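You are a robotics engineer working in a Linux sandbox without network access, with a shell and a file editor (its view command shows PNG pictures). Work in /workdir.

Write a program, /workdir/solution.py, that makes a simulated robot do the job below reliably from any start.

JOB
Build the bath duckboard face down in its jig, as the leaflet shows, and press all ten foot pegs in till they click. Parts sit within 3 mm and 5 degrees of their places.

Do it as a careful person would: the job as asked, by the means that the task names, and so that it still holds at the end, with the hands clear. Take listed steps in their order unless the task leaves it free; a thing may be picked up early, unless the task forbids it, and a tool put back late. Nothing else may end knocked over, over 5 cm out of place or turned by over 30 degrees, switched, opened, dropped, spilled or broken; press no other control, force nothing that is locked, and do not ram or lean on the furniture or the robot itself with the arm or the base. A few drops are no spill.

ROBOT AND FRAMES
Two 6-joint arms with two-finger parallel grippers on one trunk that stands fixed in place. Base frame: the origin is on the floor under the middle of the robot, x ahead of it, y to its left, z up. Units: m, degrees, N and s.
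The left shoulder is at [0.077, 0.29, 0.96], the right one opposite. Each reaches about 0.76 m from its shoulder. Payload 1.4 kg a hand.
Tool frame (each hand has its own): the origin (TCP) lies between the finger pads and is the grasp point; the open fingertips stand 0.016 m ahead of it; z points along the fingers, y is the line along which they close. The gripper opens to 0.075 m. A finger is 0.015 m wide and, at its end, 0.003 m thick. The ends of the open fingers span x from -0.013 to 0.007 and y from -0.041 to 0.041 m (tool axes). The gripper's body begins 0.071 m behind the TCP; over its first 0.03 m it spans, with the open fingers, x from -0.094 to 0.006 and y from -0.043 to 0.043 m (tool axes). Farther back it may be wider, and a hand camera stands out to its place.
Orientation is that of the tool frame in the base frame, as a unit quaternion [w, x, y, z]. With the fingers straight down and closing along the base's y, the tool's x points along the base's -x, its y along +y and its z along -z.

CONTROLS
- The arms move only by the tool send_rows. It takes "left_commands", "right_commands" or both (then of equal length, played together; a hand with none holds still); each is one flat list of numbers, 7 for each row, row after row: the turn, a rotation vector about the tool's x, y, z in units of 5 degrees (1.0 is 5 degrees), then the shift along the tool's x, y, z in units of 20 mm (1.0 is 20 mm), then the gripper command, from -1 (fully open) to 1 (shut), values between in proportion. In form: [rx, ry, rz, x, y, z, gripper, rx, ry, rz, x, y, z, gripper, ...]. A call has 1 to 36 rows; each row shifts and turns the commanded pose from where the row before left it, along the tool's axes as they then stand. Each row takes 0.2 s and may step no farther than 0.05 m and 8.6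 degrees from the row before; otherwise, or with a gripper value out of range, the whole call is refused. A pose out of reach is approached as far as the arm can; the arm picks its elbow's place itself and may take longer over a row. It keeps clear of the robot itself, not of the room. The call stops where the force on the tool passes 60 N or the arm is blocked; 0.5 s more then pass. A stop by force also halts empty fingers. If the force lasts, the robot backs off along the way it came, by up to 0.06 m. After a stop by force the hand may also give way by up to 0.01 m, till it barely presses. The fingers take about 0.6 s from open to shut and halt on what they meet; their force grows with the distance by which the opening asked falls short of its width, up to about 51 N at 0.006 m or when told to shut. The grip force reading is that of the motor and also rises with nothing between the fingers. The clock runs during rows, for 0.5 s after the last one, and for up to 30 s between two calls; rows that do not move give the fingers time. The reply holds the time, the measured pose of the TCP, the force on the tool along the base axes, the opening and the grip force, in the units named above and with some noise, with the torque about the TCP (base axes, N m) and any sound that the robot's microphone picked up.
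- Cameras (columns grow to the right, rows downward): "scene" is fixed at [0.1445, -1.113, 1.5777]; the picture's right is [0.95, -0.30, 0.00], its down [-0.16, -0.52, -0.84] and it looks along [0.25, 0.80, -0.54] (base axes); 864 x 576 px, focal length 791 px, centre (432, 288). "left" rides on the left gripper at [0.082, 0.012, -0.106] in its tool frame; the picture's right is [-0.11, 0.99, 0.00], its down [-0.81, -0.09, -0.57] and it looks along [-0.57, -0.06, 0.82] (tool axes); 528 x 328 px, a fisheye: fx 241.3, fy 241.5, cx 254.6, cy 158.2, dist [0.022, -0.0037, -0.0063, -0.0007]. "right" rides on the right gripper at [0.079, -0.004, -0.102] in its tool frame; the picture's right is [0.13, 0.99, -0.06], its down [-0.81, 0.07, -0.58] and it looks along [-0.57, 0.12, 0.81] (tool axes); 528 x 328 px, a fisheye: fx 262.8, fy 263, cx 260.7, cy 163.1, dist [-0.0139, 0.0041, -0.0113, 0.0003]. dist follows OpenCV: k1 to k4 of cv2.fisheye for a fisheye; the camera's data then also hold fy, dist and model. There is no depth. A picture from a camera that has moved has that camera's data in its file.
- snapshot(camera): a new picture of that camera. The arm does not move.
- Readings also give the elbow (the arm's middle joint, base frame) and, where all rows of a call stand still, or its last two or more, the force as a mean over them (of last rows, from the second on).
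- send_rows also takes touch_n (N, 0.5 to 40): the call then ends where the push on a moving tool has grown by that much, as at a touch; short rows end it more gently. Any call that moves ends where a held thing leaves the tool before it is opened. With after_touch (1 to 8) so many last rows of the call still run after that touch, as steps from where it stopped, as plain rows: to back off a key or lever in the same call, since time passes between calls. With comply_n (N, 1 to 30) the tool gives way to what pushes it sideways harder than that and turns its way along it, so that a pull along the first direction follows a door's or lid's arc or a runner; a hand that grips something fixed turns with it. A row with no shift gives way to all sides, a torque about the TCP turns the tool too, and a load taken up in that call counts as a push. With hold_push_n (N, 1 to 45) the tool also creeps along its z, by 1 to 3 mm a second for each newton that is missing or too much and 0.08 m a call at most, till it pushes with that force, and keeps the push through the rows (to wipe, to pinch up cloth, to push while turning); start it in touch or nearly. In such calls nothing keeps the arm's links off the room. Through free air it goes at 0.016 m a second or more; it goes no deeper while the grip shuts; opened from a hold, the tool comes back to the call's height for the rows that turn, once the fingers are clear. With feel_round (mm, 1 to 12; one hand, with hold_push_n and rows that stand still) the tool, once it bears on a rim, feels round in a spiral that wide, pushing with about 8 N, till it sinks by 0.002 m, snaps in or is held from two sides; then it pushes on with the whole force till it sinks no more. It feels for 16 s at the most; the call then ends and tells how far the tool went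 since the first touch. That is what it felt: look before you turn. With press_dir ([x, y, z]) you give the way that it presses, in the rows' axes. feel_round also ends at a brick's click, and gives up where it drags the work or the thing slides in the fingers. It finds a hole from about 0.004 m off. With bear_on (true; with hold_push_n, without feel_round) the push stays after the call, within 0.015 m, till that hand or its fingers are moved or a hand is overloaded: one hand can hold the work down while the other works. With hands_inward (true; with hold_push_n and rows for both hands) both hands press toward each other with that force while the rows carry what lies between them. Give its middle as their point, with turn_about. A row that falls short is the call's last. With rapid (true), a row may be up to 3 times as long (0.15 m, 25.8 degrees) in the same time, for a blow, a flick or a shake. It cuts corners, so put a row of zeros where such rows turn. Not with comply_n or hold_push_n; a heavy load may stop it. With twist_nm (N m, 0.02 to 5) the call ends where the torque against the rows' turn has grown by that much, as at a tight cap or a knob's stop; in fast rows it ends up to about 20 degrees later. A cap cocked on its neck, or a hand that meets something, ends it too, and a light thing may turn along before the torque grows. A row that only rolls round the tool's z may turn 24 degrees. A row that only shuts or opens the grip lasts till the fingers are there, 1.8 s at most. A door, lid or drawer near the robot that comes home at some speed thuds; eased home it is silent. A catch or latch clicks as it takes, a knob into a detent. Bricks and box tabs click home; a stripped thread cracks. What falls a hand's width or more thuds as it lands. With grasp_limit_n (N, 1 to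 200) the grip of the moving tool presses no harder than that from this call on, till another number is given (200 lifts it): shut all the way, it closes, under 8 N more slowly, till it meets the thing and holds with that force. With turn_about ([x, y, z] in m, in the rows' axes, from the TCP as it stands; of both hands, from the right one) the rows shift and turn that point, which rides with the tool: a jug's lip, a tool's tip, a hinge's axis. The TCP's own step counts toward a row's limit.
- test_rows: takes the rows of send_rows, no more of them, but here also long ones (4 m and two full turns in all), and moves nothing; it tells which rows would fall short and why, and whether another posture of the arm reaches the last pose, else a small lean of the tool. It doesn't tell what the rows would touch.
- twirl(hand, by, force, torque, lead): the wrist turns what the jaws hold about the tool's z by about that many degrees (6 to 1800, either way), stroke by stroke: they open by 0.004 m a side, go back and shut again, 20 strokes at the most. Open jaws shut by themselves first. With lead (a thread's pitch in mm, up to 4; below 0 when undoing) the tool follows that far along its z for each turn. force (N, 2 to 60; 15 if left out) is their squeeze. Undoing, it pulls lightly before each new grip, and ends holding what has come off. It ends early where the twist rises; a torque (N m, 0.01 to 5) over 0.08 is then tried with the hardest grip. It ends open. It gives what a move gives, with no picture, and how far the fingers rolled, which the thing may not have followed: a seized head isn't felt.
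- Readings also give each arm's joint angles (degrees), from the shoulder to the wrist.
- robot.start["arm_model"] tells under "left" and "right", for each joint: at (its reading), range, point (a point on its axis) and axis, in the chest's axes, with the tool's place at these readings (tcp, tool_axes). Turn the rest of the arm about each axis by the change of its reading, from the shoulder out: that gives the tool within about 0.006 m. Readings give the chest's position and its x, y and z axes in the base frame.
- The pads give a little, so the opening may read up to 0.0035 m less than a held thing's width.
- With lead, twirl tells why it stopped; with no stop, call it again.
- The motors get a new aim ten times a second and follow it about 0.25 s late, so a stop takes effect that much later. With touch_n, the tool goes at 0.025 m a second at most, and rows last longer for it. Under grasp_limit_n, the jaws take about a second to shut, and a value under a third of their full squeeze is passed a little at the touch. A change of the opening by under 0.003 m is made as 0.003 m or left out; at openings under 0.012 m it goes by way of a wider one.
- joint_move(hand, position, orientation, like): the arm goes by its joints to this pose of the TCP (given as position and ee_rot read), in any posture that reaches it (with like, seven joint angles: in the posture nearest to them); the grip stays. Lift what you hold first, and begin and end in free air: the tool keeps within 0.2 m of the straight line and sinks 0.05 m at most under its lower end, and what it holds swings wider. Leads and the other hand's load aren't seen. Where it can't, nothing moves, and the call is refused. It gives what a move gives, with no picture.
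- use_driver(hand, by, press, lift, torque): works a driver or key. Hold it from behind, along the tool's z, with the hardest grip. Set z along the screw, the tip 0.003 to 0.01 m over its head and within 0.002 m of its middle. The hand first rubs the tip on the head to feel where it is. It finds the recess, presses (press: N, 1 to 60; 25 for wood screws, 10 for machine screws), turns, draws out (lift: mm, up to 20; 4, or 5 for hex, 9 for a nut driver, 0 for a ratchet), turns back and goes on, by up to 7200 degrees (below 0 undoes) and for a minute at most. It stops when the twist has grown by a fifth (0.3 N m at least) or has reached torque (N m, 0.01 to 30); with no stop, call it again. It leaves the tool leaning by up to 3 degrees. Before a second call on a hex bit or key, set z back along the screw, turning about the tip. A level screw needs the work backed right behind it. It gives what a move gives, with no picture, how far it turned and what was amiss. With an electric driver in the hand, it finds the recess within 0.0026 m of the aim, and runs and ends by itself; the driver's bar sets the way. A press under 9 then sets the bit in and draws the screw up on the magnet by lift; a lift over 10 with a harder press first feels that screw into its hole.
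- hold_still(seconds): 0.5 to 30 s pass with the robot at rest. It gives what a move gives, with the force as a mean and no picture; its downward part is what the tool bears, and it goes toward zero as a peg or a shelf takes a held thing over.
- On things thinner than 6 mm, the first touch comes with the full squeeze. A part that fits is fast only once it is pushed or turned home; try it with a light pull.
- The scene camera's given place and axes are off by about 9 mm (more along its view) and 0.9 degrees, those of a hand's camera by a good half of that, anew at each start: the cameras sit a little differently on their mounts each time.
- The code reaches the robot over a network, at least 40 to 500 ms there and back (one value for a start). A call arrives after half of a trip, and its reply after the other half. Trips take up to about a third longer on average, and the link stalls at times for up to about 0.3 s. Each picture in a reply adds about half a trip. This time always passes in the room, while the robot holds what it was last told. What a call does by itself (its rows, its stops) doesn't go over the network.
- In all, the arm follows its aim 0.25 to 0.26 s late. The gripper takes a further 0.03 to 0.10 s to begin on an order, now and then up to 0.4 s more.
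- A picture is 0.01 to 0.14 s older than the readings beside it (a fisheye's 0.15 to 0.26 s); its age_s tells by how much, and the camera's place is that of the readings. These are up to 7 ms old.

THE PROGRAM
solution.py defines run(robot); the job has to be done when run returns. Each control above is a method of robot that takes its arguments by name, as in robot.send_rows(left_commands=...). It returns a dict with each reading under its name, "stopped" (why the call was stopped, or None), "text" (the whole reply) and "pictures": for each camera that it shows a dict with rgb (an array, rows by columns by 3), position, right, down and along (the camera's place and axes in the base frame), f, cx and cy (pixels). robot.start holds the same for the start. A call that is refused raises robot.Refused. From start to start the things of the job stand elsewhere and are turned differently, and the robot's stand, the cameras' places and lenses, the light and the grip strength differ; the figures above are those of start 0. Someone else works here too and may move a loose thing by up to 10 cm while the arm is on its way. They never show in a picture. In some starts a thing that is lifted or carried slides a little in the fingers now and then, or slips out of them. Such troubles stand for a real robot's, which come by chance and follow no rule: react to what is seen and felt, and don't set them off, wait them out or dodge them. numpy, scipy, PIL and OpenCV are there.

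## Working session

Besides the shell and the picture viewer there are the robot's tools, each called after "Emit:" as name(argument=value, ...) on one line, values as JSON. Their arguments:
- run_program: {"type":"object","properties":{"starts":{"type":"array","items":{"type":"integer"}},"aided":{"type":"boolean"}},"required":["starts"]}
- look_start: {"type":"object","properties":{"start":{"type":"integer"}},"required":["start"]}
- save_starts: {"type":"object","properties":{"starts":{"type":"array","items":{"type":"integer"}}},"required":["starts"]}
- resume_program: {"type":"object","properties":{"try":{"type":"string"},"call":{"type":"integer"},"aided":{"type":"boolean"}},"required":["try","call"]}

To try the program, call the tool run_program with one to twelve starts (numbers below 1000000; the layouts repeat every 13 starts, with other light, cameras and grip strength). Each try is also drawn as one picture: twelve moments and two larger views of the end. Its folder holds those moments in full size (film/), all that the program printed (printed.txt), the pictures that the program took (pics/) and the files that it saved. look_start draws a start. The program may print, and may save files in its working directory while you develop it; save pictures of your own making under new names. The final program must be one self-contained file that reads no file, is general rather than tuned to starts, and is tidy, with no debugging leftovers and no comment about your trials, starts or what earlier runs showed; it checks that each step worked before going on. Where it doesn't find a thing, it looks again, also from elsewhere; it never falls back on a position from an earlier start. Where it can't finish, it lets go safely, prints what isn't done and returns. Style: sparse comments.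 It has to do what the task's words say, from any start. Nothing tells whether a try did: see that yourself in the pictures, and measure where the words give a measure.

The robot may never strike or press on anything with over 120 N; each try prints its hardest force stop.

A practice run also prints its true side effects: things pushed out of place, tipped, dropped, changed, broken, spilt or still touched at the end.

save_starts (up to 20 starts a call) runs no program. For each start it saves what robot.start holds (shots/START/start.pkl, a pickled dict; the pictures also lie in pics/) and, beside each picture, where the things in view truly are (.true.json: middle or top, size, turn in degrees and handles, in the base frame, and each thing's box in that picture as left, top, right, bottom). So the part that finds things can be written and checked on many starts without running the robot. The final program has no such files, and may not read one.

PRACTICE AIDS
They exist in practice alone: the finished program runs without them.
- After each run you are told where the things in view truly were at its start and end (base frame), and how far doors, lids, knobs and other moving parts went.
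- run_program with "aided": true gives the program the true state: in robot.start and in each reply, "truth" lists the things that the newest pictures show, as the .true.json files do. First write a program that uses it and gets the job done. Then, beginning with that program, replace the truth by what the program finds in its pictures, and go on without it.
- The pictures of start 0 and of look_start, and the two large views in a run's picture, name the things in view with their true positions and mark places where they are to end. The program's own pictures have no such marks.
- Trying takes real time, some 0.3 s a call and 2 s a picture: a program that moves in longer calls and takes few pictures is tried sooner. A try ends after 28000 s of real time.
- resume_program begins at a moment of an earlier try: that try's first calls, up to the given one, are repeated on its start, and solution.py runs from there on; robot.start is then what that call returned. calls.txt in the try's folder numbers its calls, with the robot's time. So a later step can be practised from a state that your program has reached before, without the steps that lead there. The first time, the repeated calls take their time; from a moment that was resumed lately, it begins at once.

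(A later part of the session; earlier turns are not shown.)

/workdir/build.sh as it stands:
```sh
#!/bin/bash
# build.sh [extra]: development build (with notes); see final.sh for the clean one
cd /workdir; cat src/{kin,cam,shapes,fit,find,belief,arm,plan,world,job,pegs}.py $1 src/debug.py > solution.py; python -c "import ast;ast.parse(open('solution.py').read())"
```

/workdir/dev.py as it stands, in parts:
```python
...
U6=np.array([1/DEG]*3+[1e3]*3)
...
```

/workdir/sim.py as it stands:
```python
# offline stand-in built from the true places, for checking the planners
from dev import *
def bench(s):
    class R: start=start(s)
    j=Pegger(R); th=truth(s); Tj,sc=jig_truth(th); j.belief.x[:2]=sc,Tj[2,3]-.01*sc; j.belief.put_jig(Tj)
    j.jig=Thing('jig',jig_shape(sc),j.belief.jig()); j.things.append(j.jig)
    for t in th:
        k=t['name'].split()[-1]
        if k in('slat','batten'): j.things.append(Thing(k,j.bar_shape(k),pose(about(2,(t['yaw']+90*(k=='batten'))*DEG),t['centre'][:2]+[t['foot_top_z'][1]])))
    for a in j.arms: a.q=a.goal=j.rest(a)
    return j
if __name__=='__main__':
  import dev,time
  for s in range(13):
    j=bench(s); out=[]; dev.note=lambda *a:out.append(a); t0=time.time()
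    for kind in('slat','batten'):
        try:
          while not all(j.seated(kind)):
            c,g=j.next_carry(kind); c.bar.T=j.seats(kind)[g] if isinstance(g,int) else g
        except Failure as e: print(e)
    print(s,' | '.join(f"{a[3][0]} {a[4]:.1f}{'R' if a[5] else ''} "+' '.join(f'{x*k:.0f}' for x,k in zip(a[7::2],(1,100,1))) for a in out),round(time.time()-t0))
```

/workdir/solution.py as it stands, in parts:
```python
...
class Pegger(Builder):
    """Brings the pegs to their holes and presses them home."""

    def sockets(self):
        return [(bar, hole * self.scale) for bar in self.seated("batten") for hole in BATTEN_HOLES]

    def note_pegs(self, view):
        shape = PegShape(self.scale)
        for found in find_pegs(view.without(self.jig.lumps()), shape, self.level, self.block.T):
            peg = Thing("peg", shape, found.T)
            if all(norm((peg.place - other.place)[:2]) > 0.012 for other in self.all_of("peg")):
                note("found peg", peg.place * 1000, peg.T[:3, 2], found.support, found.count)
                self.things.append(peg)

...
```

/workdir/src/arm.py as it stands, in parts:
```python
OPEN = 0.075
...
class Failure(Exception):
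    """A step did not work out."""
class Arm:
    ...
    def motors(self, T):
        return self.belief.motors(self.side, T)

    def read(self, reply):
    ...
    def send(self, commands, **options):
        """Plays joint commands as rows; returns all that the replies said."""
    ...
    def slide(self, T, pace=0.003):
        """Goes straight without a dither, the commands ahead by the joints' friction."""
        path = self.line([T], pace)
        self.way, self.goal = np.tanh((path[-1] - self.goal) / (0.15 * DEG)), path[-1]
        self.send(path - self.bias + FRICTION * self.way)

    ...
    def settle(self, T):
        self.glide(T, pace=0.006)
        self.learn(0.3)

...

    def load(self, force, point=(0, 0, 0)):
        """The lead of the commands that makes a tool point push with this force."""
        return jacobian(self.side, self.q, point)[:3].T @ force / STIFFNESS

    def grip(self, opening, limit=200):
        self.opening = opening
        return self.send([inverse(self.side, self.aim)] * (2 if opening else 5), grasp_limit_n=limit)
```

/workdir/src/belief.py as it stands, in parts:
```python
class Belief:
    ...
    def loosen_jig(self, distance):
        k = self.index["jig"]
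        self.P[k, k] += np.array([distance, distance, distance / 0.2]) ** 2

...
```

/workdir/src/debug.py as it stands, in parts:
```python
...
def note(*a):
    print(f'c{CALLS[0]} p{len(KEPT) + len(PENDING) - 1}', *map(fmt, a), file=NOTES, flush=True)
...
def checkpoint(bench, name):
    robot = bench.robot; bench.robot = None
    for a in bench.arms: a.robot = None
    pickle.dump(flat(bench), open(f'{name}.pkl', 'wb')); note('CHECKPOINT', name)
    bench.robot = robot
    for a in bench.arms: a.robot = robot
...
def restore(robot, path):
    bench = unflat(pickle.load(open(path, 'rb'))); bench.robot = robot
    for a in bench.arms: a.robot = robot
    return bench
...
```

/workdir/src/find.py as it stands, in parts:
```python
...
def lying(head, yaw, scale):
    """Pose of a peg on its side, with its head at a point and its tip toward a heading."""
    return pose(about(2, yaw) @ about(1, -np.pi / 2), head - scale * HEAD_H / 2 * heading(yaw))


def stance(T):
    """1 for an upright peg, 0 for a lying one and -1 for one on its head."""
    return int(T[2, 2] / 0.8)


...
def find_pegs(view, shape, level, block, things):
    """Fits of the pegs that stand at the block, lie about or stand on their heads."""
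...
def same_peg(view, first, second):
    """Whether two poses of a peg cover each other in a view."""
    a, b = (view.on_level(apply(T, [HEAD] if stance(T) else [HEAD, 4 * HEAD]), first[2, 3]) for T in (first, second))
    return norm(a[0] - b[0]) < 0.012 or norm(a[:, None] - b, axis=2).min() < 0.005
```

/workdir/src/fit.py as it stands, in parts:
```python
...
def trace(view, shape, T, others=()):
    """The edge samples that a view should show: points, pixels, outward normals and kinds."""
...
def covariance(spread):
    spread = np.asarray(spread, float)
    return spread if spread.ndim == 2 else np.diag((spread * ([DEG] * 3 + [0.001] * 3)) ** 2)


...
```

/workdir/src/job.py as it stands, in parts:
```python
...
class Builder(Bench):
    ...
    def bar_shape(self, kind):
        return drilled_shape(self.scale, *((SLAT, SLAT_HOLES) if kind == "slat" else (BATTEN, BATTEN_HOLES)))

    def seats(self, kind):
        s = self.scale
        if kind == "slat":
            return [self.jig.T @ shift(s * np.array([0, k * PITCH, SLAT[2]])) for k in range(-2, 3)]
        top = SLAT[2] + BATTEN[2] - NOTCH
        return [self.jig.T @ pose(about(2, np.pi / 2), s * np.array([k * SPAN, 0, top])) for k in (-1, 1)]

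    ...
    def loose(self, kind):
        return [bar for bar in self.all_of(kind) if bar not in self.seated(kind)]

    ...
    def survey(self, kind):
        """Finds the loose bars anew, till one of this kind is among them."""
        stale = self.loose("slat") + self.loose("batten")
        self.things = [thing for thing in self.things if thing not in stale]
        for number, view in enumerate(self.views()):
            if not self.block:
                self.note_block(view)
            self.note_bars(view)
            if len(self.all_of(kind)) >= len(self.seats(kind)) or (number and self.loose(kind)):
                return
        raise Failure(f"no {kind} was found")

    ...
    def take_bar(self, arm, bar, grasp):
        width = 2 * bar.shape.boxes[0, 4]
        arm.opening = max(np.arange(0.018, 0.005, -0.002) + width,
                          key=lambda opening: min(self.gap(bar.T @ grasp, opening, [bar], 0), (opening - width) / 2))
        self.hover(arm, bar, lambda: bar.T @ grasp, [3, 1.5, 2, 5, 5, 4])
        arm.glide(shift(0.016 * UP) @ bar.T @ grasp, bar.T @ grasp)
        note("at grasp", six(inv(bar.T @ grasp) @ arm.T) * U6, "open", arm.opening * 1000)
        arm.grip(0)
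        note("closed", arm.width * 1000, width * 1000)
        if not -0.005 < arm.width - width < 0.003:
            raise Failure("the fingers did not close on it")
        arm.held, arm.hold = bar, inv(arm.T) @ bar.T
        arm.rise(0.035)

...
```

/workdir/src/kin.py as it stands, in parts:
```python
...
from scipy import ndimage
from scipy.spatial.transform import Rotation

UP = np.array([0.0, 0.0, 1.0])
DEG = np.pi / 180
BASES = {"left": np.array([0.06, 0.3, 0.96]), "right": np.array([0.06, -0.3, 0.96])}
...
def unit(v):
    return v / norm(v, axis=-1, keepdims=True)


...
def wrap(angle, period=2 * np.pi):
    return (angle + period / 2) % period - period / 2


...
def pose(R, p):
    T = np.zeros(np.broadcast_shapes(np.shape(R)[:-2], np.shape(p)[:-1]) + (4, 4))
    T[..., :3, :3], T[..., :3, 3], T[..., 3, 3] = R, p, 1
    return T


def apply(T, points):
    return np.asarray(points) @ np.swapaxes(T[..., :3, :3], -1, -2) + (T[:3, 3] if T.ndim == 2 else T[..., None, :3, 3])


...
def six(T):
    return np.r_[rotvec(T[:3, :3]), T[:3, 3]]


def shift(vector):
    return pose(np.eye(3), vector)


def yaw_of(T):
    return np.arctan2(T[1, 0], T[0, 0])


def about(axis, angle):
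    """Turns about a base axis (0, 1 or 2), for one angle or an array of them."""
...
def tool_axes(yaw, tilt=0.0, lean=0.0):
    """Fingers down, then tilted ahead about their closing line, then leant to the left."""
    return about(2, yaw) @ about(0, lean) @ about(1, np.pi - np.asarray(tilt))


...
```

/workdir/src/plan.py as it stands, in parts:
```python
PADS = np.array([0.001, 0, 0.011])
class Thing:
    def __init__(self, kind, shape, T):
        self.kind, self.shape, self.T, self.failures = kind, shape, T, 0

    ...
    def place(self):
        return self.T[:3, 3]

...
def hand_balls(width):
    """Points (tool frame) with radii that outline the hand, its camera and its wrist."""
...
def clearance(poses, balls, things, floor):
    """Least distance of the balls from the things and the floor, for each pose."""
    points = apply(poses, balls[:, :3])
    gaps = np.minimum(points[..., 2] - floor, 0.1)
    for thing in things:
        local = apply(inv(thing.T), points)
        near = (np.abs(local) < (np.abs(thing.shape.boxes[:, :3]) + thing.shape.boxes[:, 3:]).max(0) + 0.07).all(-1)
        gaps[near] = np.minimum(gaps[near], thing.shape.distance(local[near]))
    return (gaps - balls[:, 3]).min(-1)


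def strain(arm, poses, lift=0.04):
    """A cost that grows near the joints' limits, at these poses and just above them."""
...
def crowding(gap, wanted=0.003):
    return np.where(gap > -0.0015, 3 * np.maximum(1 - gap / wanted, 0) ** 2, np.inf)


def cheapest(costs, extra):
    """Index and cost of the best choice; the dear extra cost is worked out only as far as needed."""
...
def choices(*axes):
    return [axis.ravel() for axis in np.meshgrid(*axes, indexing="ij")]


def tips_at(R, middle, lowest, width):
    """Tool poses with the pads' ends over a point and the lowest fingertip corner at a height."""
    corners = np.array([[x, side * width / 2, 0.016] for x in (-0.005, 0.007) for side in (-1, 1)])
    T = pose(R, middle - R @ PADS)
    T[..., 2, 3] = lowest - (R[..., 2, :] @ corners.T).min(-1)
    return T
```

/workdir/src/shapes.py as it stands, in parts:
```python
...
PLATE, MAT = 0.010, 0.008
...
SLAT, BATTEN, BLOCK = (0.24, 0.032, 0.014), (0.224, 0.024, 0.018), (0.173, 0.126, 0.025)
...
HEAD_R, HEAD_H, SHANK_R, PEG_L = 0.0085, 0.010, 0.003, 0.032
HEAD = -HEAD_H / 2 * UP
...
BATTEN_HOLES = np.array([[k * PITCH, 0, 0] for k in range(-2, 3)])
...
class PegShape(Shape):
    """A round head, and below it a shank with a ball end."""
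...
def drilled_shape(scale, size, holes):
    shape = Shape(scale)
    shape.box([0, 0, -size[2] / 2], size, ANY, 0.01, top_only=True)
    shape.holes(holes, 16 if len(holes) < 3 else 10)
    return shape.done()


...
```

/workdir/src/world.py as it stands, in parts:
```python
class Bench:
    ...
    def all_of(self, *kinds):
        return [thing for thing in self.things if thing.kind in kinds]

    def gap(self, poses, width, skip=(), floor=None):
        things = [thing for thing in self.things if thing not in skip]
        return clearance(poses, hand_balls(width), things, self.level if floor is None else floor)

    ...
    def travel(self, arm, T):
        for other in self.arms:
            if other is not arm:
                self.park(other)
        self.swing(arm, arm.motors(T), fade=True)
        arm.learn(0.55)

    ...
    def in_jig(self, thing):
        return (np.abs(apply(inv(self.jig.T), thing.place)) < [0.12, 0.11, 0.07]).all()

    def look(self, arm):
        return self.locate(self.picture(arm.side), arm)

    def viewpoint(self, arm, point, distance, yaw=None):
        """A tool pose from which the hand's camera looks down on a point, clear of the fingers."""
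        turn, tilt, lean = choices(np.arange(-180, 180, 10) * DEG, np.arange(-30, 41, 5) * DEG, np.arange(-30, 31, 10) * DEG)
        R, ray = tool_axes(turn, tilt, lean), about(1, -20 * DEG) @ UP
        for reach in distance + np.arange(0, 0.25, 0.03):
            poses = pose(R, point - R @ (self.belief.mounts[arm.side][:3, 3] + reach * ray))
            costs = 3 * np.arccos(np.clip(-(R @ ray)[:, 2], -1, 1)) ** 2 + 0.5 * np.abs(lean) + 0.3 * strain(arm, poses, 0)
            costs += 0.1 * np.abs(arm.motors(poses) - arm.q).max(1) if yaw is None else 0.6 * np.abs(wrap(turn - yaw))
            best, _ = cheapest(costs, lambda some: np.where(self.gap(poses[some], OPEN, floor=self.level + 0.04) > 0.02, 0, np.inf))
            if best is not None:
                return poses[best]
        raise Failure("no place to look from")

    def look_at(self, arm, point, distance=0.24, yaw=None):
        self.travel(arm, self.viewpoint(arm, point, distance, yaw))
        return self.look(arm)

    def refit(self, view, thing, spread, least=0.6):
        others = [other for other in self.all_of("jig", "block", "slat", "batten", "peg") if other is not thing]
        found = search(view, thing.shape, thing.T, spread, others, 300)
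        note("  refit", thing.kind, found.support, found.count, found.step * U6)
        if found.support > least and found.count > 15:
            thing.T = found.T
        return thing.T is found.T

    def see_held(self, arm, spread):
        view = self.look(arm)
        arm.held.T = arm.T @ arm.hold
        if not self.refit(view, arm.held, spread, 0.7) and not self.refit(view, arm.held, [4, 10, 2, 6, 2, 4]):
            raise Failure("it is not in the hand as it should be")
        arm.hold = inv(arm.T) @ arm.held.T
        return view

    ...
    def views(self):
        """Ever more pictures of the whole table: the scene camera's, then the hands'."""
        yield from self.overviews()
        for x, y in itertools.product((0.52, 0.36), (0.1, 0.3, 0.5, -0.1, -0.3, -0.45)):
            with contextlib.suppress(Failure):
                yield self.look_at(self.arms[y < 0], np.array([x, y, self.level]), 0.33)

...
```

```bash
cd /workdir && cp src/pegs.py src/old_pegs.py && cat > src/pegs.py <<'E'


Hop = collections.namedtuple("Hop", "peg arm grasp opening goal")
GRIPS = 72
TILTS = np.arange(-35, 61, 5) * DEG
LEANS = np.arange(-24, 25, 8) * DEG


def level_frame(T):
    """A level frame at a peg's head that turns with a lying peg."""
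    return pose(about(2, 0 if stance(T) else np.arctan2(-T[1, 2], -T[0, 2])), apply(T, HEAD))


def peg_grasps(T, scale, cramped):
    """Sets of tool poses round a peg, each with its opening, its costs and the holds that result.

    A hold is the peg's angle in the fingers in steps of 5 degrees, or GRIPS for one by both ends.
    """
    head, tip, way = apply(T, HEAD), -T[:3, 2], stance(T)
    lowest = head[2] - (0.0035 if way else scale * HEAD_R)
    kinds = [(0.0, 0.032, 0, 50, 0), (0.015, 0.021, 0, 35, 1.5), (0.011, 0.046, 55, 91, 2.5)]
    cramped = cramped and not way
    for along, opening, least, most, drawback in kinds if cramped else kinds[:1]:
        yaw, tilt, lean, aside = choices(np.arange(0, 360, 10 if way else 15 if cramped else 180) * DEG, TILTS,
                                         [0] if way else LEANS, [0, -0.005, 0.005] if cramped else [0])
        R = level_frame(T)[:3, :3] @ tool_axes(yaw, tilt, lean)
        local = tip @ R
        skew, angle = np.arcsin(np.minimum(np.abs(local[:, 1]), 1)) / DEG, np.arctan2(local[:, 0], local[:, 2]) / DEG
        keep = (skew >= least) & (skew < most) & ((np.abs(angle) > 63) | (least > 0) | ((skew < 10) & (along == 0)))
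        poses = tips_at(R, head + along * tip + aside[:, None] * R[:, :, 1], lowest, opening)
        costs = (drawback + (lean / (14 * DEG)) ** 2 + (np.minimum(skew, 90 - skew) / 25) ** 2 + 40 * np.abs(aside)
                 + 0.4 * (tilt / (30 * DEG) - 0.6) ** 2)
        holds = np.where(least > 0, GRIPS, np.round(angle / 5).astype(int) % GRIPS)
        yield poses[keep], opening, costs[keep], holds[keep]


class Pegger(Builder):
    """Brings the pegs to their holes and presses them home."""

    def __init__(self, robot):
        super().__init__(robot)
        self.home, self.sweep, self.setbacks = {}, None, 0

    @property
    def tip(self):
        return -PEG_L * self.scale * UP

    def sockets(self):
        return [(bar, hole * self.scale) for bar in self.all_of("batten") if self.in_jig(bar) for hole in BATTEN_HOLES]

    def mouth(self, index):
        bar, hole = self.sockets()[index]
        return apply(bar.T, hole)

    def loose_pegs(self):
        return [peg for peg in self.all_of("peg") if peg not in self.home.values()]

    def note_pegs(self, view, focus=None):
        """Adds the pegs that a view shows; those near its focus count as seen well."""
        if view.dist is not None:
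            self.refit(view, self.block, [0.2, 0.2, 1.5, 3, 3, 0.5])
        shape = PegShape(self.scale)
        for found in find_pegs(view, shape, self.level, self.block, self.all_of("jig", "block", "slat", "batten")):
            if not any(same_peg(view, peg.T, found.T) for peg in self.all_of("peg")):
                peg = Thing("peg", shape, found.T)
                peg.doubt = inv(found.information + inv(covariance([6, 6, 0.1, 4, 4, 4 - 3 * stance(peg.T)])))
                peg.sure = stance(peg.T) > 0 or (focus is not None and norm((peg.place - focus)[:2]) < 0.04)
                note("found peg", "ULD"[1 - stance(peg.T)], apply(peg.T, HEAD) * 1000, -peg.T[:3, 2], found.support, found.count)
                self.things.append(peg)

    def inspect(self, point, distance=0.17):
        """Looks closely at a spot and notes anew what lies there."""
        self.forget([peg for peg in self.loose_pegs() if norm((peg.place - point)[:2]) < 0.03])
        self.note_pegs(self.look_at(self.nearest(point), point, distance), point)

    def peg_views(self):
        for x, y in ((0.04, 0), (0, -0.08), (0.11, 0), (0, 0.08), (-0.08, 0)):
            point = apply(self.block.T, [x, y, 0])
            with contextlib.suppress(Failure):
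                yield self.look_at(self.nearest(point), point, 0.25)

    def survey_pegs(self):
        """Looks round the block for all pegs at first, and later farther afield whenever none is known."""
        if self.sweep is None:
            self.sweep = itertools.chain(self.peg_views(), self.views(), self.peg_views(), self.views())
            for view in self.peg_views():
                self.note_pegs(view)
                if len(self.all_of("peg")) >= len(self.sockets()):
                    break
        while not self.loose_pegs() or not all(peg.sure for peg in self.loose_pegs()):
            if self.loose_pegs():
                self.inspect(apply(next(peg for peg in self.loose_pegs() if not peg.sure).T, 2 * HEAD))
            elif view := next(self.sweep, None):
                self.note_pegs(view)
            else:
                return

    def peg_lay_bys(self):
        """Poses for a lying peg on the free table between the arms."""
        spots = np.c_[(*choices([0.29, 0.26, 0.33], [-0.08, 0.08, 0.0], [self.level - MAT + HEAD_R * self.scale]),)]
        fixed = [thing for thing in self.things if thing.kind != "peg"]
        room = np.minimum(clearance(shift(spots), np.zeros((1, 4)), fixed, 0), 0.069)
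        return [lying(spot, yaw * DEG, self.scale) for spot in spots[np.argsort(-room, kind="stable")[:2]] for yaw in range(0, 360, 15)]

    def posture(self, arm, poses):
        q = arm.motors(poses)
        return strain(arm, poses) + 0.1 * q[..., 4] ** 2 + 0.05 * q[..., 5] ** 2

    def grip_costs(self, arm, T, real):
        """For each hold, the cost of the best hand round a peg at this pose, and that hand's pose and opening."""
        table, best = np.full(GRIPS + 1, np.inf), {}
        floor = min(apply(T, HEAD)[2] - HEAD_R, self.level) - 0.004
        skip = [] if real else self.loose_pegs()
        for poses, opening, costs, holds in peg_grasps(T, self.scale, real):
            costs = costs + self.posture(arm, poses) + real * self.setbacks * np.random.random(GRIPS + 1)[holds]
            able = np.flatnonzero(np.isfinite(costs))
            costs[able] += crowding(self.gap(poses[able], opening, skip, floor), 0.004)
            for k in able:
                if costs[k] < table[holds[k]]:
                    table[holds[k]], best[holds[k]] = costs[k], (inv(level_frame(T)) @ poses[k], opening)
        return table, best

    def next_hop(self):
        """Shares the pegs out among the holes; returns the first carry of the cheapest route, by way of lay-bys or not."""
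        pegs, lay_bys = self.loose_pegs(), self.peg_lay_bys()
        empty = [k for k in range(len(self.sockets())) if k not in self.home]
        stations = [peg.T for peg in pegs] + lay_bys + [shift(self.mouth(k) - self.tip - 0.010 * UP) for k in empty]
        first, last = len(pegs), len(pegs) + len(lay_bys)
        grips = [[self.grip_costs(arm, T, k < first) for k, T in enumerate(stations)] for arm in self.arms]
        takes = np.array([[table for table, _ in row] for row in grips])
        puts = takes.copy()
        puts[:, first:last, :GRIPS] = np.min([np.roll(takes[:, first:last, :GRIPS], k, 2) + 0.2 * k * k for k in range(-4, 5)], 0)
        puts[:, :first] = takes[:, last:] = np.inf
        carries = takes[:, :, None] + puts[:, None] + 4
        hops = carries.min((0, 3))
        routes = csgraph.shortest_path(hops)
        totals = np.minimum(routes[:first, last:], 1000)
        source, socket = min(zip(*linear_sum_assignment(totals)), key=lambda pair: totals[pair])
        note("routes", [totals[pair] for pair in zip(*linear_sum_assignment(totals))])
        if totals[source, socket] == 1000:
            self.forget(pegs)
            raise Failure("no peg is within reach")
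        target = (hops[source] + routes[:, last + socket]).argmin()
        side, hold = np.unravel_index(carries[:, source, target].argmin(), (2, GRIPS + 1))
        return Hop(pegs[source], self.arms[side], *grips[side][source][1][hold], (lay_bys + empty)[target - first])

    def see_peg(self, view, peg):
        """Makes sure of a peg's place, unless something stands in the way."""
        others = [thing for thing in self.all_of("jig", "block", "slat", "batten", "peg") if thing is not peg]
        if stance(peg.T) or len(trace(view, peg.shape, peg.T, others)[0]) > 0.7 * len(trace(view, peg.shape, peg.T)[0]) > 18:
            if not self.refit(view, peg, peg.doubt + covariance([2, 2, 0, 1.5, 1.5, 1.5]), 0.55):
                raise Failure("the peg is not where it was")

    def take_peg(self, arm, peg, grasp, opening):
        def over(height):
            return shift(height * UP) @ level_frame(peg.T) @ grasp

        arm.opening = opening
        self.travel(arm, over(0.03))
        self.see_peg(self.look(arm), peg)
        arm.settle(over(0.014 if stance(peg.T) > 0 else 0.02))
        arm.slide(over(0 if stance(peg.T) > 0 else -0.004))
        note("at grasp", six(inv(over(0)) @ arm.T) * U6, "dz", (arm.T - over(0))[2, 3] * 1000)
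        arm.grip(0)
        note("closed", arm.width * 1000)
        if arm.width < 0.002:
            raise Failure("the fingers did not close on the peg")
        local = inv(arm.T) @ peg.T
        axis = unit(local[:3, 2] * ([0, 1, 0] if arm.width > 0.022 else [1, 0, 1]) + [1e-6, 0, 0])
        across = unit(np.cross([0, 1, 0], axis))
        R = np.c_[across, np.cross(axis, across), axis]
        pivot = self.tip / 2 if arm.width > 0.022 else HEAD
        arm.held, arm.hold = peg, pose(R, apply(local, pivot) * [1, 0, 1] - R @ pivot)
        note("hold", apply(arm.hold, HEAD) * 1000, np.arctan2(-arm.hold[0, 2], -arm.hold[2, 2]) / DEG)
        arm.lift(0.036)

    def put_axes(self, arm, T, pivot, leans, floor):
        """The best tool axes that bring the held peg to a pose, leant about a point of it if need be."""
        roll, lean = choices(np.arange(0, 360, 5) * DEG, np.array(leans) * DEG)
        poses = T @ shift(pivot) @ pose(about(2, roll) @ about(1, lean), np.zeros(3)) @ shift(-pivot) @ inv(arm.hold)
        costs = self.posture(arm, poses) + (lean / (6 * DEG)) ** 2 + (poses[:, 2, 1] / 0.25) ** 2
        best, cost = cheapest(costs, lambda some: crowding(self.gap(poses[some], arm.width + 0.008, [arm.held], floor), 0.004))
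        if best is None:
            raise Failure("the peg cannot be put there as it is held")
        note("put", cost, "tilt", -np.arcsin(poses[best, 2, 0]) / DEG, "lean", lean[best] / DEG, "q", arm.motors(poses[best]) / DEG)
        return poses[best]

    def lay_peg(self, arm, T):
        peg, floor = arm.held, self.level - MAT
        tool = self.put_axes(arm, T, HEAD, range(-90, 91, 5), floor - 0.008)
        lowest = min(apply(tool @ arm.hold, self.tip)[2], apply(tool, hand_balls(arm.width)[:, :3])[:, 2].min(), floor)
        tool = shift((floor - lowest) * UP) @ tool
        self.travel(arm, shift(0.02 * UP) @ tool)
        arm.slide(shift(-0.002 * UP) @ tool)
        peg.T, arm.held = arm.T @ arm.hold, None
        note("laid", (arm.T - tool)[:3, 3] * 1000, apply(peg.T, HEAD) * 1000, -peg.T[:3, 2])
        arm.grip(arm.width + 0.004)
        arm.grip(arm.width + 0.006)
        arm.lift(0.03)
        self.inspect(apply(peg.T, 2 * HEAD))

    def insert(self, arm, index):
        """Sets the held peg's shank into a hole, trying where the hole most likely is after each miss."""
        peg, bar = arm.held, self.sockets()[index][0]

        def plan():
            return self.put_axes(arm, shift(self.mouth(index) - self.tip - 0.010 * UP), self.tip, range(-9, 10, 3), self.level)[:3, :3]

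        def over(offset, height):
            return pose(R, self.mouth(index) + axes @ [*offset, height] - R @ apply(arm.hold, self.tip))

        def miss():
            return (apply(arm.T @ arm.hold, self.tip) - self.mouth(index)) @ axes

        R = plan()
        axes = about(2, yaw_of(R) + np.pi)
        self.travel(arm, over((0, 0), 0.03))
        self.belief.loosen_jig(0.0003)
        self.refit(self.see_held(arm, [1, 6, 0.1, 2, 0.5, 2]), bar, [0.2, 0.1, 0.2, 0.5, 0.5, 0.3])
        note("hold", apply(arm.hold, HEAD) * 1000, np.arctan2(-arm.hold[0, 2], -arm.hold[2, 2]) / DEG)
        R = plan()
        axes = about(2, yaw_of(R) + np.pi)
        spots = np.mgrid[-16:17, -8:9].transpose(1, 2, 0) * 0.0005
        chance, drift = 1 / (1 + ((spots / [0.003, 0.0013]) ** 2).sum(2)) ** 2, np.zeros(2)
        for attempt in range(14):
            aim = spots.reshape(-1, 2)[ndimage.gaussian_filter(chance, 2).argmax()]
            arm.settle(over(aim - drift, 0.007))
            if attempt % 4 == 0:
                self.refit(self.see_held(arm, [0.5, 1.5, 0.1, 0.5, 0.3, 0.5]), bar, [0.1, 0.1, 0.1, 0.5, 0.5, 0.3])
                note("hold", apply(arm.hold, HEAD) * 1000, np.arctan2(-arm.hold[0, 2], -arm.hold[2, 2]) / DEG)
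            arm.slide(over(aim - drift, -0.009))
            landed = miss()
            note("try", aim * 1000, drift * 1000, landed * 1000)
            if landed[2] < -0.002:
                arm.slide(over(aim - drift, -0.014))
                note("deeper", miss() * 1000)
                if miss()[2] < -0.006:
                    break
            drift += 0.7 * np.clip(landed[:2] - aim, -0.004, 0.004)
            chance *= 1 - 0.9 * np.exp(-(norm(spots - landed[:2], axis=2) / 0.0015) ** 4)
            arm.goal = arm.q
        else:
            raise Failure("the peg did not go into its hole")
        peg.T, arm.held = shift(self.mouth(index) - self.tip + miss()[2] * UP), None
        arm.grip(0.03)
        arm.lift(0.02)

    def press(self, peg, index):
        """Presses a peg that stands in its hole with the shut fingertips till it clicks."""
        top = self.mouth(index) + HEAD_H * self.scale * UP
        yaw, tilt = choices(np.arange(0, 360, 10) * DEG, TILTS)
        poses = tips_at(tool_axes(yaw, tilt), top, top[2], 0)
        plans = [(*cheapest(self.posture(arm, poses) + (tilt / (30 * DEG) - 0.4) ** 2 + np.abs(arm.motors(poses) - arm.q).max(1),
                            lambda some: crowding(self.gap(poses[some], 0, [peg]), 0.008)), arm) for arm in self.arms]
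        best, _, arm = min(plans, key=lambda plan: plan[1])
        if best is None:
            raise Failure("the peg cannot be reached")
        arm.opening = 0
        self.travel(arm, shift(0.034 * UP) @ poses[best])
        if not self.refit(self.look(arm), peg, [3, 3, 0.1, 1.5, 1.5, 3], 0.5):
            raise Failure("the peg does not stand in its hole")
        note("press", arm.side, "tilt", tilt[best] / DEG, (peg.place - top) * 1000)
        arm.settle(shift((max(peg.place[2] - top[2], 0.008) + 0.007) * UP) @ poses[best])
        arm.slide(poses[best])
        for force in (14, 21, 28, 35, 42, 49):
            clicked = "snap" in arm.bear(force * np.array([0.7, 0.9, 1, 1]))
            note("push", force, (arm.T - poses[best])[:3, 3] * 1000, arm.reply[arm.side + "_force"])
            if clicked:
                self.home[index], peg.T = peg, shift(top)
                break
        arm.bear(force * np.array([0.6, 0.3, 0.1, 0]))
        arm.lift(0.02)
        if not clicked:
            raise Failure("the peg did not click")

    def press_all(self):
        for _ in range(45):
            if len(self.home) == len(self.sockets()):
                return
            self.survey_pegs()
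            if not self.loose_pegs():
                raise Failure("no more pegs were found")
            peg, arm, grasp, opening, goal = self.next_hop()
            note("HOP", "ULD"[1 - stance(peg.T)], peg.place * 1000, arm.side, "tilt", -np.arcsin(grasp[2, 0]) / DEG, "lean", np.arcsin(grasp[2, 1]) / DEG, "open", opening * 1000, goal if isinstance(goal, int) else "lay-by")
            try:
                self.take_peg(arm, peg, grasp, opening)
                if isinstance(goal, int):
                    self.insert(arm, goal)
                    self.press(peg, goal)
                    checkpoint(self, f"peg{len(self.home)}")
                else:
                    self.lay_peg(arm, goal)
            except Failure as trouble:
                note("FAILED", trouble, arm.width * 1000)
                raise
E
python - <<'E'
import re
s=open('src/kin.py').read()
s=s.replace("from scipy.spatial","from scipy.optimize import linear_sum_assignment\nfrom scipy.sparse import csgraph\nfrom scipy.spatial")
open('src/kin.py','w').write(s)
s=open('src/arm.py').read()
s=s.replace('''    def load(self''','''    def lift(self, height):
        self.goal = self.q
        self.slide(shift(height * UP) @ self.T, 0.005)

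    def bear(self, forces):
        """Presses down with the fingertips, by each force for one row."""
        return self.send([self.goal - self.bias + self.load(-force * UP, PADS) for force in forces])

    def load(self''')
open('src/arm.py','w').write(s)
s=open('src/world.py').read()
s=s.replace('''    def gap(self''','''    def forget(self, stale):
        self.things = [thing for thing in self.things if thing not in stale]

    def nearest(self, point):
        return min(self.arms, key=lambda arm: norm(point - BASES[arm.side]))

    def gap(self''')
a=s.index("        turn, tilt, lean = choices(np.arange(-180"); b=s.index("            best, _ = cheapest(costs, lambda some: np.where(self.gap(poses[some], OPEN")
s=s[:a]+'''        turn, tilt, lean, squint = choices(np.arange(-180, 180, 10) * DEG, np.arange(-30, 41, 5) * DEG,
                                           np.arange(-40, 41, 10) * DEG, np.array([0, -25, 25] if distance < 0.2 else [0]) * DEG)
        R, ray = tool_axes(turn, tilt, lean), about(0, squint) @ about(1, -20 * DEG) @ UP
        ray = (R @ ray[..., None])[..., 0]
        for reach in distance + np.arange(0, 0.25, 0.03):
            poses = pose(R, point - R @ self.belief.mounts[arm.side][:3, 3] - reach * ray)
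            costs = 3 * np.arccos(np.clip(-ray[:, 2], -1, 1)) ** 2 + 0.3 * (np.abs(lean) + np.abs(squint) + strain(arm, poses, 0))
            costs += 0.1 * np.abs(arm.motors(poses) - arm.q).max(1) if yaw is None else 0.6 * np.abs(wrap(turn - yaw))
'''+s[b:]
s=s.replace('''        if not self.refit(view, arm.held, spread, 0.7) and not self.refit(view, arm.held, [4, 10, 2, 6, 2, 4]):
            raise Failure("it is not in the hand as it should be")
        arm.hold = inv(arm.T) @ arm.held.T
''','''        if arm.width < 0.002:
            raise Failure("it is no longer in the hand")
        if self.refit(view, arm.held, spread, 0.7) or self.refit(view, arm.held, [4, 10, 2, 6, 2, 4], 0.7):
            arm.hold = inv(arm.T) @ arm.held.T
''')
open('src/world.py','w').write(s)
s=open('src/plan.py').read()
s=s.replace("self.kind, self.shape, self.T, self.failures = kind, shape, T, 0","self.kind, self.shape, self.T = kind, shape, T\n        self.doubt, self.sure = None, True")
s=s.replace("    return (gaps - balls[:, 3]).min(-1)","    return (gaps - balls[:, 3]).min(-1, initial=0.1)")
open('src/plan.py','w').write(s)
s=open('src/job.py').read()
s=s.replace('''        stale = self.loose("slat") + self.loose("batten")
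        self.things = [thing for thing in self.things if thing not in stale]
''','''        self.forget(self.loose("slat") + self.loose("batten"))
''')
open('src/job.py','w').write(s)
E
cat > sim2.py <<'E'
# offline peg planner check
from sim import *
import dev,time
P=pickle.load(open('pegs.pkl','rb'))
for s in ([int(a) for a in sys.argv[1:]] or P):
    j=bench(s); out=[]; dev.note=lambda *a:out.append(a); t0=time.time()
    for kind in('slat','batten'):
        j.forget(j.all_of(kind)); j.things+=[Thing(kind,j.bar_shape(kind),T) for T in j.seats(kind)]
    B,pegs,lv=P[s]; dz=shift((j.level-lv)*UP); j.block=Thing('block',drilled_shape(j.scale,BLOCK,[]),dz@B); j.things.append(j.block)
    for T in pegs[:10]:
        T=dz@T
        if not stance(T): h=apply(T,HEAD); h[2]=j.level+HEAD_R*j.scale; T=lying(h,yaw_of(level_frame(T)),j.scale)
        j.things.append(Thing('peg',PegShape(j.scale),T))
    line=[];n=0
    while j.loose_pegs():
        try: h=j.next_hop()
        except Failure as e: line.append(str(e)); break
        n+=1
        g=h.grasp; line.append(f"{'ULD'[1-stance(h.peg.T)]}{h.arm.side[0]} t{-np.arcsin(g[2,0])/DEG:.0f}"+(f" l{np.arcsin(g[2,1])/DEG:.0f} s{np.arcsin(min(1,abs(g[0,1])))/DEG:.0f} o{h.opening*1000:.0f}" if not stance(h.peg.T) and not isinstance(h.goal,int) else '')+f">{h.goal if isinstance(h.goal,int) else '_'}")
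        if isinstance(h.goal,int): j.home[h.goal]=h.peg; h.peg.T=shift(j.mouth(h.goal)+HEAD_H*UP)
        else: h.peg.T=h.goal
    print(s,np.round(out[0][1],1),round((time.time()-t0)/n,1),'s/hop\n   ',' | '.join(line),flush=True)
E
python sim2.py 0 9
```

```text
0 [   6.    11.    10.3 1000.     5.1    4.7    4.8    5.1    4.8    4.7] 4.9 s/hop
    Ur t20>5 | Ur t25>6 | Ur t30>0 | Ur t30>7 | Ur t40>8 | Ur t40>1 | Lr t-30>2 | Lr t10 l0 s0 o32>_ | Lr t-30>9 | Lr t35 l8 s15 o32>_ | Lr t-30>3 | no peg is within reach
9 [19.9 17.4 12.7  5.   4.9  4.7  5.5  5.8 16.7  4. ] 3.5 s/hop
    Ur t25>1 | Ur t30>2 | Ur t35>3 | Ur t35>4 | Ur t50>5 | Ul t50>7 | Lr t52>0 | Lr t5 l24 s40 o32>_ | Lr t-30>6 | Lr t43 l-16 s14 o21>_ | Ll t-30>9 | Lr t36 l24 s27 o21>_ | Ll t-30>8
```

```bash
cd /workdir && (python sim2.py 1 2 3 4 6 > v/o1.txt & python sim2.py 7 8 11 12 > v/o2.txt; wait; cat v/o1.txt v/o2.txt)
```

```text
1 [  10.5 1000.     5.1    4.8    4.8    4.8    4.8   17.3    5.1    4.1] 4.8 s/hop
    Ur t20>2 | Ur t20>1 | Ur t20>3 | Ur t20>0 | Ur t25>4 | Ur t35>6 | Ur t35>5 | Lr t25 l8 s0 o32>_ | Ll t-30>8 | Lr t24 l-16 s43 o32>_ | Lr t-30>9 | no peg is within reach
2 [ 9.9  9.1  4.7  4.7  4.6  4.7  4.7  4.   9.9 10.4] 5.7 s/hop
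    Ur t20>1 | Ur t20>3 | Ur t20>9 | Ur t20>8 | Ur t20>2 | Ur t25>7 | Lr t55>4 | Lr t20 l0 s0 o32>_ | Ll t-30>5 | Lr t15 l0 s0 o32>_ | Lr t-30>0 | Lr t0 l0 s0 o32>_ | Ll t-30>6
3 [ 7.1  8.3 12.   5.   5.   4.7  4.7  4.6  4.6  5. ] 5.1 s/hop
    Ur t20>6 | Ur t25>0 | Ur t30>1 | Ur t30>8 | Ur t40>9 | Ur t40>2 | Ul t40>3 | Lr t54>5 | Lr t54>7 | Lr t40 l0 s0 o21>_ | Lr t-30>4
4 [  10.3   12.2   18.1    6.8    5.     4.8    4.9 1000. ] 6.5 s/hop
    Ur t20>5 | Ul t25>1 | Ur t30>7 | Lr t54>6 | Lr t40 l0 s0 o32>_ | Ll t-30>2 | Lr t44 l8 s30 o32>_ | Lr t-30>8 | Lr t25 l0 s30 o21>_ | Ll t-30>9 | no peg is within reach
6 [7.5 9.9 9.9 4.9 5.  5.2 5.1 5.  5.  9.8] 4.8 s/hop
    Ur t20>6 | Ul t30>2 | Ur t30>7 | Ur t30>0 | Ul t35>3 | Ur t35>8 | Lr t54>5 | Lr t20 l0 s0 o32>_ | Lr t-30>1 | Lr t20 l0 s0 o32>_ | Ll t-30>9 | Lr t25 l0 s0 o32>_ | Ll t-30>4
7 [ 9.9  6.9  5.   4.8  4.8  5.   4.6  4.  11.1 10.3] 5.2 s/hop
    Ur t20>3 | Ur t30>2 | Ur t35>1 | Ur t35>9 | Ul t40>7 | Ul t40>5 | Lr t54>4 | Lr t25 l0 s0 o32>_ | Lr t-30>8 | Lr t20 l-8 s0 o32>_ | Lr t-30>0 | Lr t35 l8 s15 o32>_ | Lr t-30>6
8 [6.8 9.9 7.3 5.  5.  4.8 4.8 5.  4.6 6.4] 4.9 s/hop
    Ul t20>4 | Ul t25>2 | Ul t25>3 | Ul t30>1 | Ul t35>0 | Ur t35>7 | Lr t-30>9 | Lr t54>5 | Lr t54>6 | Lr t20 l0 s0 o32>_ | Ll t-30>8
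11 [10.2 10.8 13.1  4.9  5.2  5.   5.2  5.1  4.9] 4.7 s/hop
    Ur t20>6 | Ur t20>5 | Ur t25>7 | Ul t35>4 | Ur t35>8 | Ur t35>0 | Lr t35 l0 s0 o32>_ | Lr t-30>1 | Lr t-27>9 | Lr t10 l8 s0 o21>_ | Ll t-30>2
12 [7.8 7.4 4.7 4.8 4.7 4.9 4.7 4.8 7.3 9.9] 7.3 s/hop
    Ur t20>2 | Ur t25>9 | Ur t20>1 | Ur t30>8 | Ur t30>0 | Ur t35>7 | Lr t54>3 | Lr t52>4 | Lr t-29>5 | Lr t20 l0 s0 o32>_ | Lr t-30>6
```

```bash
cd /workdir && python - <<'E'
s=open('src/pegs.py').read()
a=s.index("def peg_grasps"); b=s.index("class Pegger")
s=s[:a]+'''def peg_grasps(T, scale, cramped):
    """Sets of tool poses round a peg, each with its opening, its costs and the holds that result.

    A hold is the peg's angle in the fingers in steps of 5 degrees, or GRIPS where they close along it.
    """
    frame, tip, way = level_frame(T), -T[:3, 2], stance(T)
    cramped = cramped and not way
    for along, low, opening, lengthwise, drawback in PINCHES if cramped else PINCHES[:1]:
        yaw, tilt, lean, aside = choices(np.arange(0, 360, 10 if way else 15 if cramped else 180) * DEG, TILTS,
                                         [0] if way else LEANS, [0, -0.004, 0.004] if cramped else [0])
        R = frame[:3, :3] @ tool_axes(yaw, tilt, lean)
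        local = tip @ R
        skew = np.abs(np.arcsin(np.minimum(np.abs(local[:, 1]), 1)) / DEG - 90 * lengthwise)
        angle = np.arctan2(local[:, 0], local[:, 2]) / DEG
        keep = (skew < 40) & (lengthwise | (np.abs(angle) > 63) | ((skew < 10) & (along == 0)))
        middle = frame[:3, 3] + along * tip + aside[:, None] * frame[:3, 1]
        poses = tips_at(R, middle, frame[2, 3] + (-0.0035 if way else low - scale * HEAD_R), opening)
        costs = (drawback + (lean / (12 * DEG)) ** 2 + (skew / 20) ** 2 + 50 * np.abs(aside) + 0.3 * (tilt / (30 * DEG) - 0.6) ** 2
                 + (np.maximum(tilt / DEG - (50 if way else 40), 0) / 6) ** 2)
        holds = np.where(lengthwise, GRIPS, np.round(angle / 5).astype(int) % GRIPS)
        yield poses[keep], opening, costs[keep], holds[keep]


'''+s[b:]
s=s.replace('''LEANS = np.arange(-24, 25, 8) * DEG
''','''LEANS = np.arange(-24, 25, 8) * DEG
Pinch = collections.namedtuple("Pinch", "along low opening lengthwise drawback")
PINCHES = [Pinch(0.0, 0.0, 0.032, False, 0.0),  # round the head
           Pinch(0.015, 0.003, 0.020, False, 1.5),  # round the shank
           Pinch(0.011, 0.001, 0.046, True, 2.0),  # from head to tip
           Pinch(0.0, 0.012, 0.026, True, 2.0)]  # by the head's faces, above the shank
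''')
s=s.replace("crowding(self.gap(poses[able], opening, skip, floor), 0.004)","crowding(self.gap(poses[able], opening, skip, floor) + 0.0015, 0.0055) * 2")
s=s.replace('''        axis = unit(local[:3, 2] * ([0, 1, 0] if arm.width > 0.022 else [1, 0, 1]) + [1e-6, 0, 0])''','''        lengthwise = arm.width > 0.022 or 0.0058 < arm.width < 0.011
        axis = unit(local[:3, 2] * ([0, 1, 0] if lengthwise else [1, 0, 1]) + [1e-6, 0, 0])''')
open('src/pegs.py','w').write(s)
E
cat > src/x11.py <<'E'
def run(robot):
    job = restore(robot, '/workdir/runs/014_start6/batten.pkl')
    job.__class__ = Pegger
    job.home, job.sweep, job.setbacks = {}, None, 0
    job.survey_pegs()
    up = [p for p in job.loose_pegs() if stance(p.T)]
    loose = job.loose_pegs
    job.loose_pegs = lambda: [p for p in loose() if p not in up[1:]]
    job.sweep = iter([])
    global checkpoint
    checkpoint = lambda *a: 0
    job.press_all()
E
(python sim2.py 0 1 3 > v/o1.txt & python sim2.py 9 11 > v/o2.txt; wait; cat v/o1.txt v/o2.txt); ./build.sh src/x11.py
```

```text
0 [   6.3   11.5   10.8 1000.     5.     4.7    4.8    5.     4.8    4.8] 5.6 s/hop
    Ur t20>5 | Ur t25>6 | Ur t30>0 | Ur t30>7 | Ur t40>8 | Ur t40>1 | Lr t-35>2 | Lr t20 l8 s0 o32>_ | Lr t-35>9 | Lr t35 l8 s15 o32>_ | Lr t-35>3 | no peg is within reach
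1 [10.8 23.2  5.1  4.9  4.9  4.9  4.8 20.1  5.1  4.1] 5.2 s/hop
    Ur t20>3 | Ur t20>1 | Ur t20>2 | Ur t20>0 | Ur t25>4 | Ur t35>6 | Ur t35>5 | Lr t25 l8 s0 o32>_ | Ll t-35>8 | Lr t36 l-24 s27 o32>_ | Lr t-35>7 | Lr t15 l8 s15 o20>_ | Ll t-35>9
3 [10.2 10.8 12.3  4.7  4.9  4.7  4.7  4.6  4.6  4.8] 6.0 s/hop
    Ur t20>6 | Ur t20>5 | Ur t25>7 | Ur t25>0 | Ur t30>8 | Ur t30>1 | Ur t40>2 | Lr t15 l0 s0 o32>_ | Ll t-35>9 | Lr t30 l0 s0 o32>_ | Ll t-35>4 | Lr t30 l0 s0 o20>_ | Lr t-35>3
9 [20.2 19.  19.4  4.8  5.   4.7  4.9  5.6 19.1  4. ] 4.0 s/hop
    Ur t25>0 | Ur t25>1 | Ur t30>2 | Ur t35>3 | Ur t35>4 | Ul t50>7 | Lr t27 l-24 s0 o20>_ | Lr t-35>5 | Lr t14 l24 s27 o32>_ | Lr t-35>6 | Lr t36 l24 s27 o20>_ | Ll t-35>9 | Lr t36 l24 s27 o20>_ | Ll t-35>8
11 [10.4 11.2 13.1  5.   5.1  5.   5.2  5.1  5. ] 5.6 s/hop
    Ur t20>5 | Ur t20>6 | Ur t25>7 | Ul t35>2 | Ur t35>0 | Ur t35>8 | Lr t35 l0 s0 o32>_ | Lr t-35>9 | Lr t20 l8 s0 o32>_ | Lr t-35>1 | Lr t15 l8 s0 o20>_ | Ll t-35>3
```

Emit:
resume_program(try="014_start6", call=150)

```text
start 6: the program ran to its end; ended at 860 s after 158 calls; force stops 0; side effects: db foot9 is still touched; picture: runs/020_start6/film.png
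truly, at the start (base frame, m): duckboard jig middle [0.512, 0.114, 0.753], turned -84.0 degrees; cypress slat middle [0.495, 0.279, 0.745], turned -180.0 degrees; cypress slat middle [0.517, 0.338, 0.745], turned 178.0 degrees; cypress slat middle [0.489, 0.402, 0.745], turned -180.0 degrees; cypress slat middle [0.498, 0.449, 0.745], turned 180.0 degrees; cypress slat middle [0.491, 0.502, 0.745], turned -178.0 degrees; notched batten middle [0.518, -0.056, 0.747], turned 92.0 degrees; notched batten middle [0.529, -0.097, 0.747], turned -85.0 degrees; foot peg middle [0.431, -0.163, 0.757], turned 97.0 degrees; foot peg middle [0.433, -0.207, 0.757], turned -81.0 degrees; foot peg middle [0.435, -0.251, 0.757], turned -88.0 degrees; foot peg middle [0.474, -0.162, 0.757], turned -51.0 degrees; foot peg middle [0.476, -0.205, 0.757], turned 176.0 degrees; foot peg middle [0.478, -0.249, 0.757], turned -88.0 degrees; foot peg middle [0.652, -0.142, 0.746], turned 171.0 degrees; foot peg middle [0.548, -0.33, 0.739], turned -29.0 degrees
truly, at the end (base frame, m): duckboard jig middle [0.512, 0.114, 0.753], turned -84.0 degrees; cypress slat middle [0.591, 0.123, 0.754], turned -84.0 degrees; cypress slat middle [0.513, 0.114, 0.754], turned 96.0 degrees; cypress slat middle [0.552, 0.119, 0.754], turned 96.0 degrees; cypress slat middle [0.435, 0.105, 0.754], turned 96.0 degrees; cypress slat middle [0.474, 0.11, 0.754], turned 96.0 degrees; notched batten middle [0.52, 0.054, 0.765], turned 96.0 degrees; notched batten middle [0.506, 0.174, 0.765], turned -84.0 degrees; foot peg middle [0.431, -0.163, 0.757], turned 97.0 degrees; foot peg middle [0.433, -0.207, 0.757], turned -81.0 degrees; foot peg middle [0.435, -0.251, 0.757], turned -88.0 degrees; foot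 peg middle [0.474, -0.162, 0.757], turned -51.0 degrees; foot peg middle [0.476, -0.206, 0.757], turned 176.0 degrees; foot peg middle [0.441, 0.045, 0.77], turned -52.0 degrees; foot peg middle [0.652, -0.142, 0.746], turned 171.0 degrees; foot peg middle [0.597, 0.063, 0.768], turned 172.0 degrees
~~~~~~^^^^^^^^^^^^^^^^^^^^^^^^^^^^^^^^^^^^
  File "solution.py", line 797, in bear
    return self.send([self.goal - self.bias + self.load(-force * UP, PADS) for force in forces])
           ~~~~~~~~~^^^^^^^^^^^^^^^^^^^^^^^^^^^^^^^^^^^^^^^^^^^^^^^^^^^^^^^^^^^^^^^^^^^^^^^^^^^^
  File "solution.py", line 748, in send
    raise Failure(self.reply["stopped"])
<run_path>.Failure: stopped in row 4 (left hand): the arm was blocked (hand on something outside); the commanded pose is now the measured one
```

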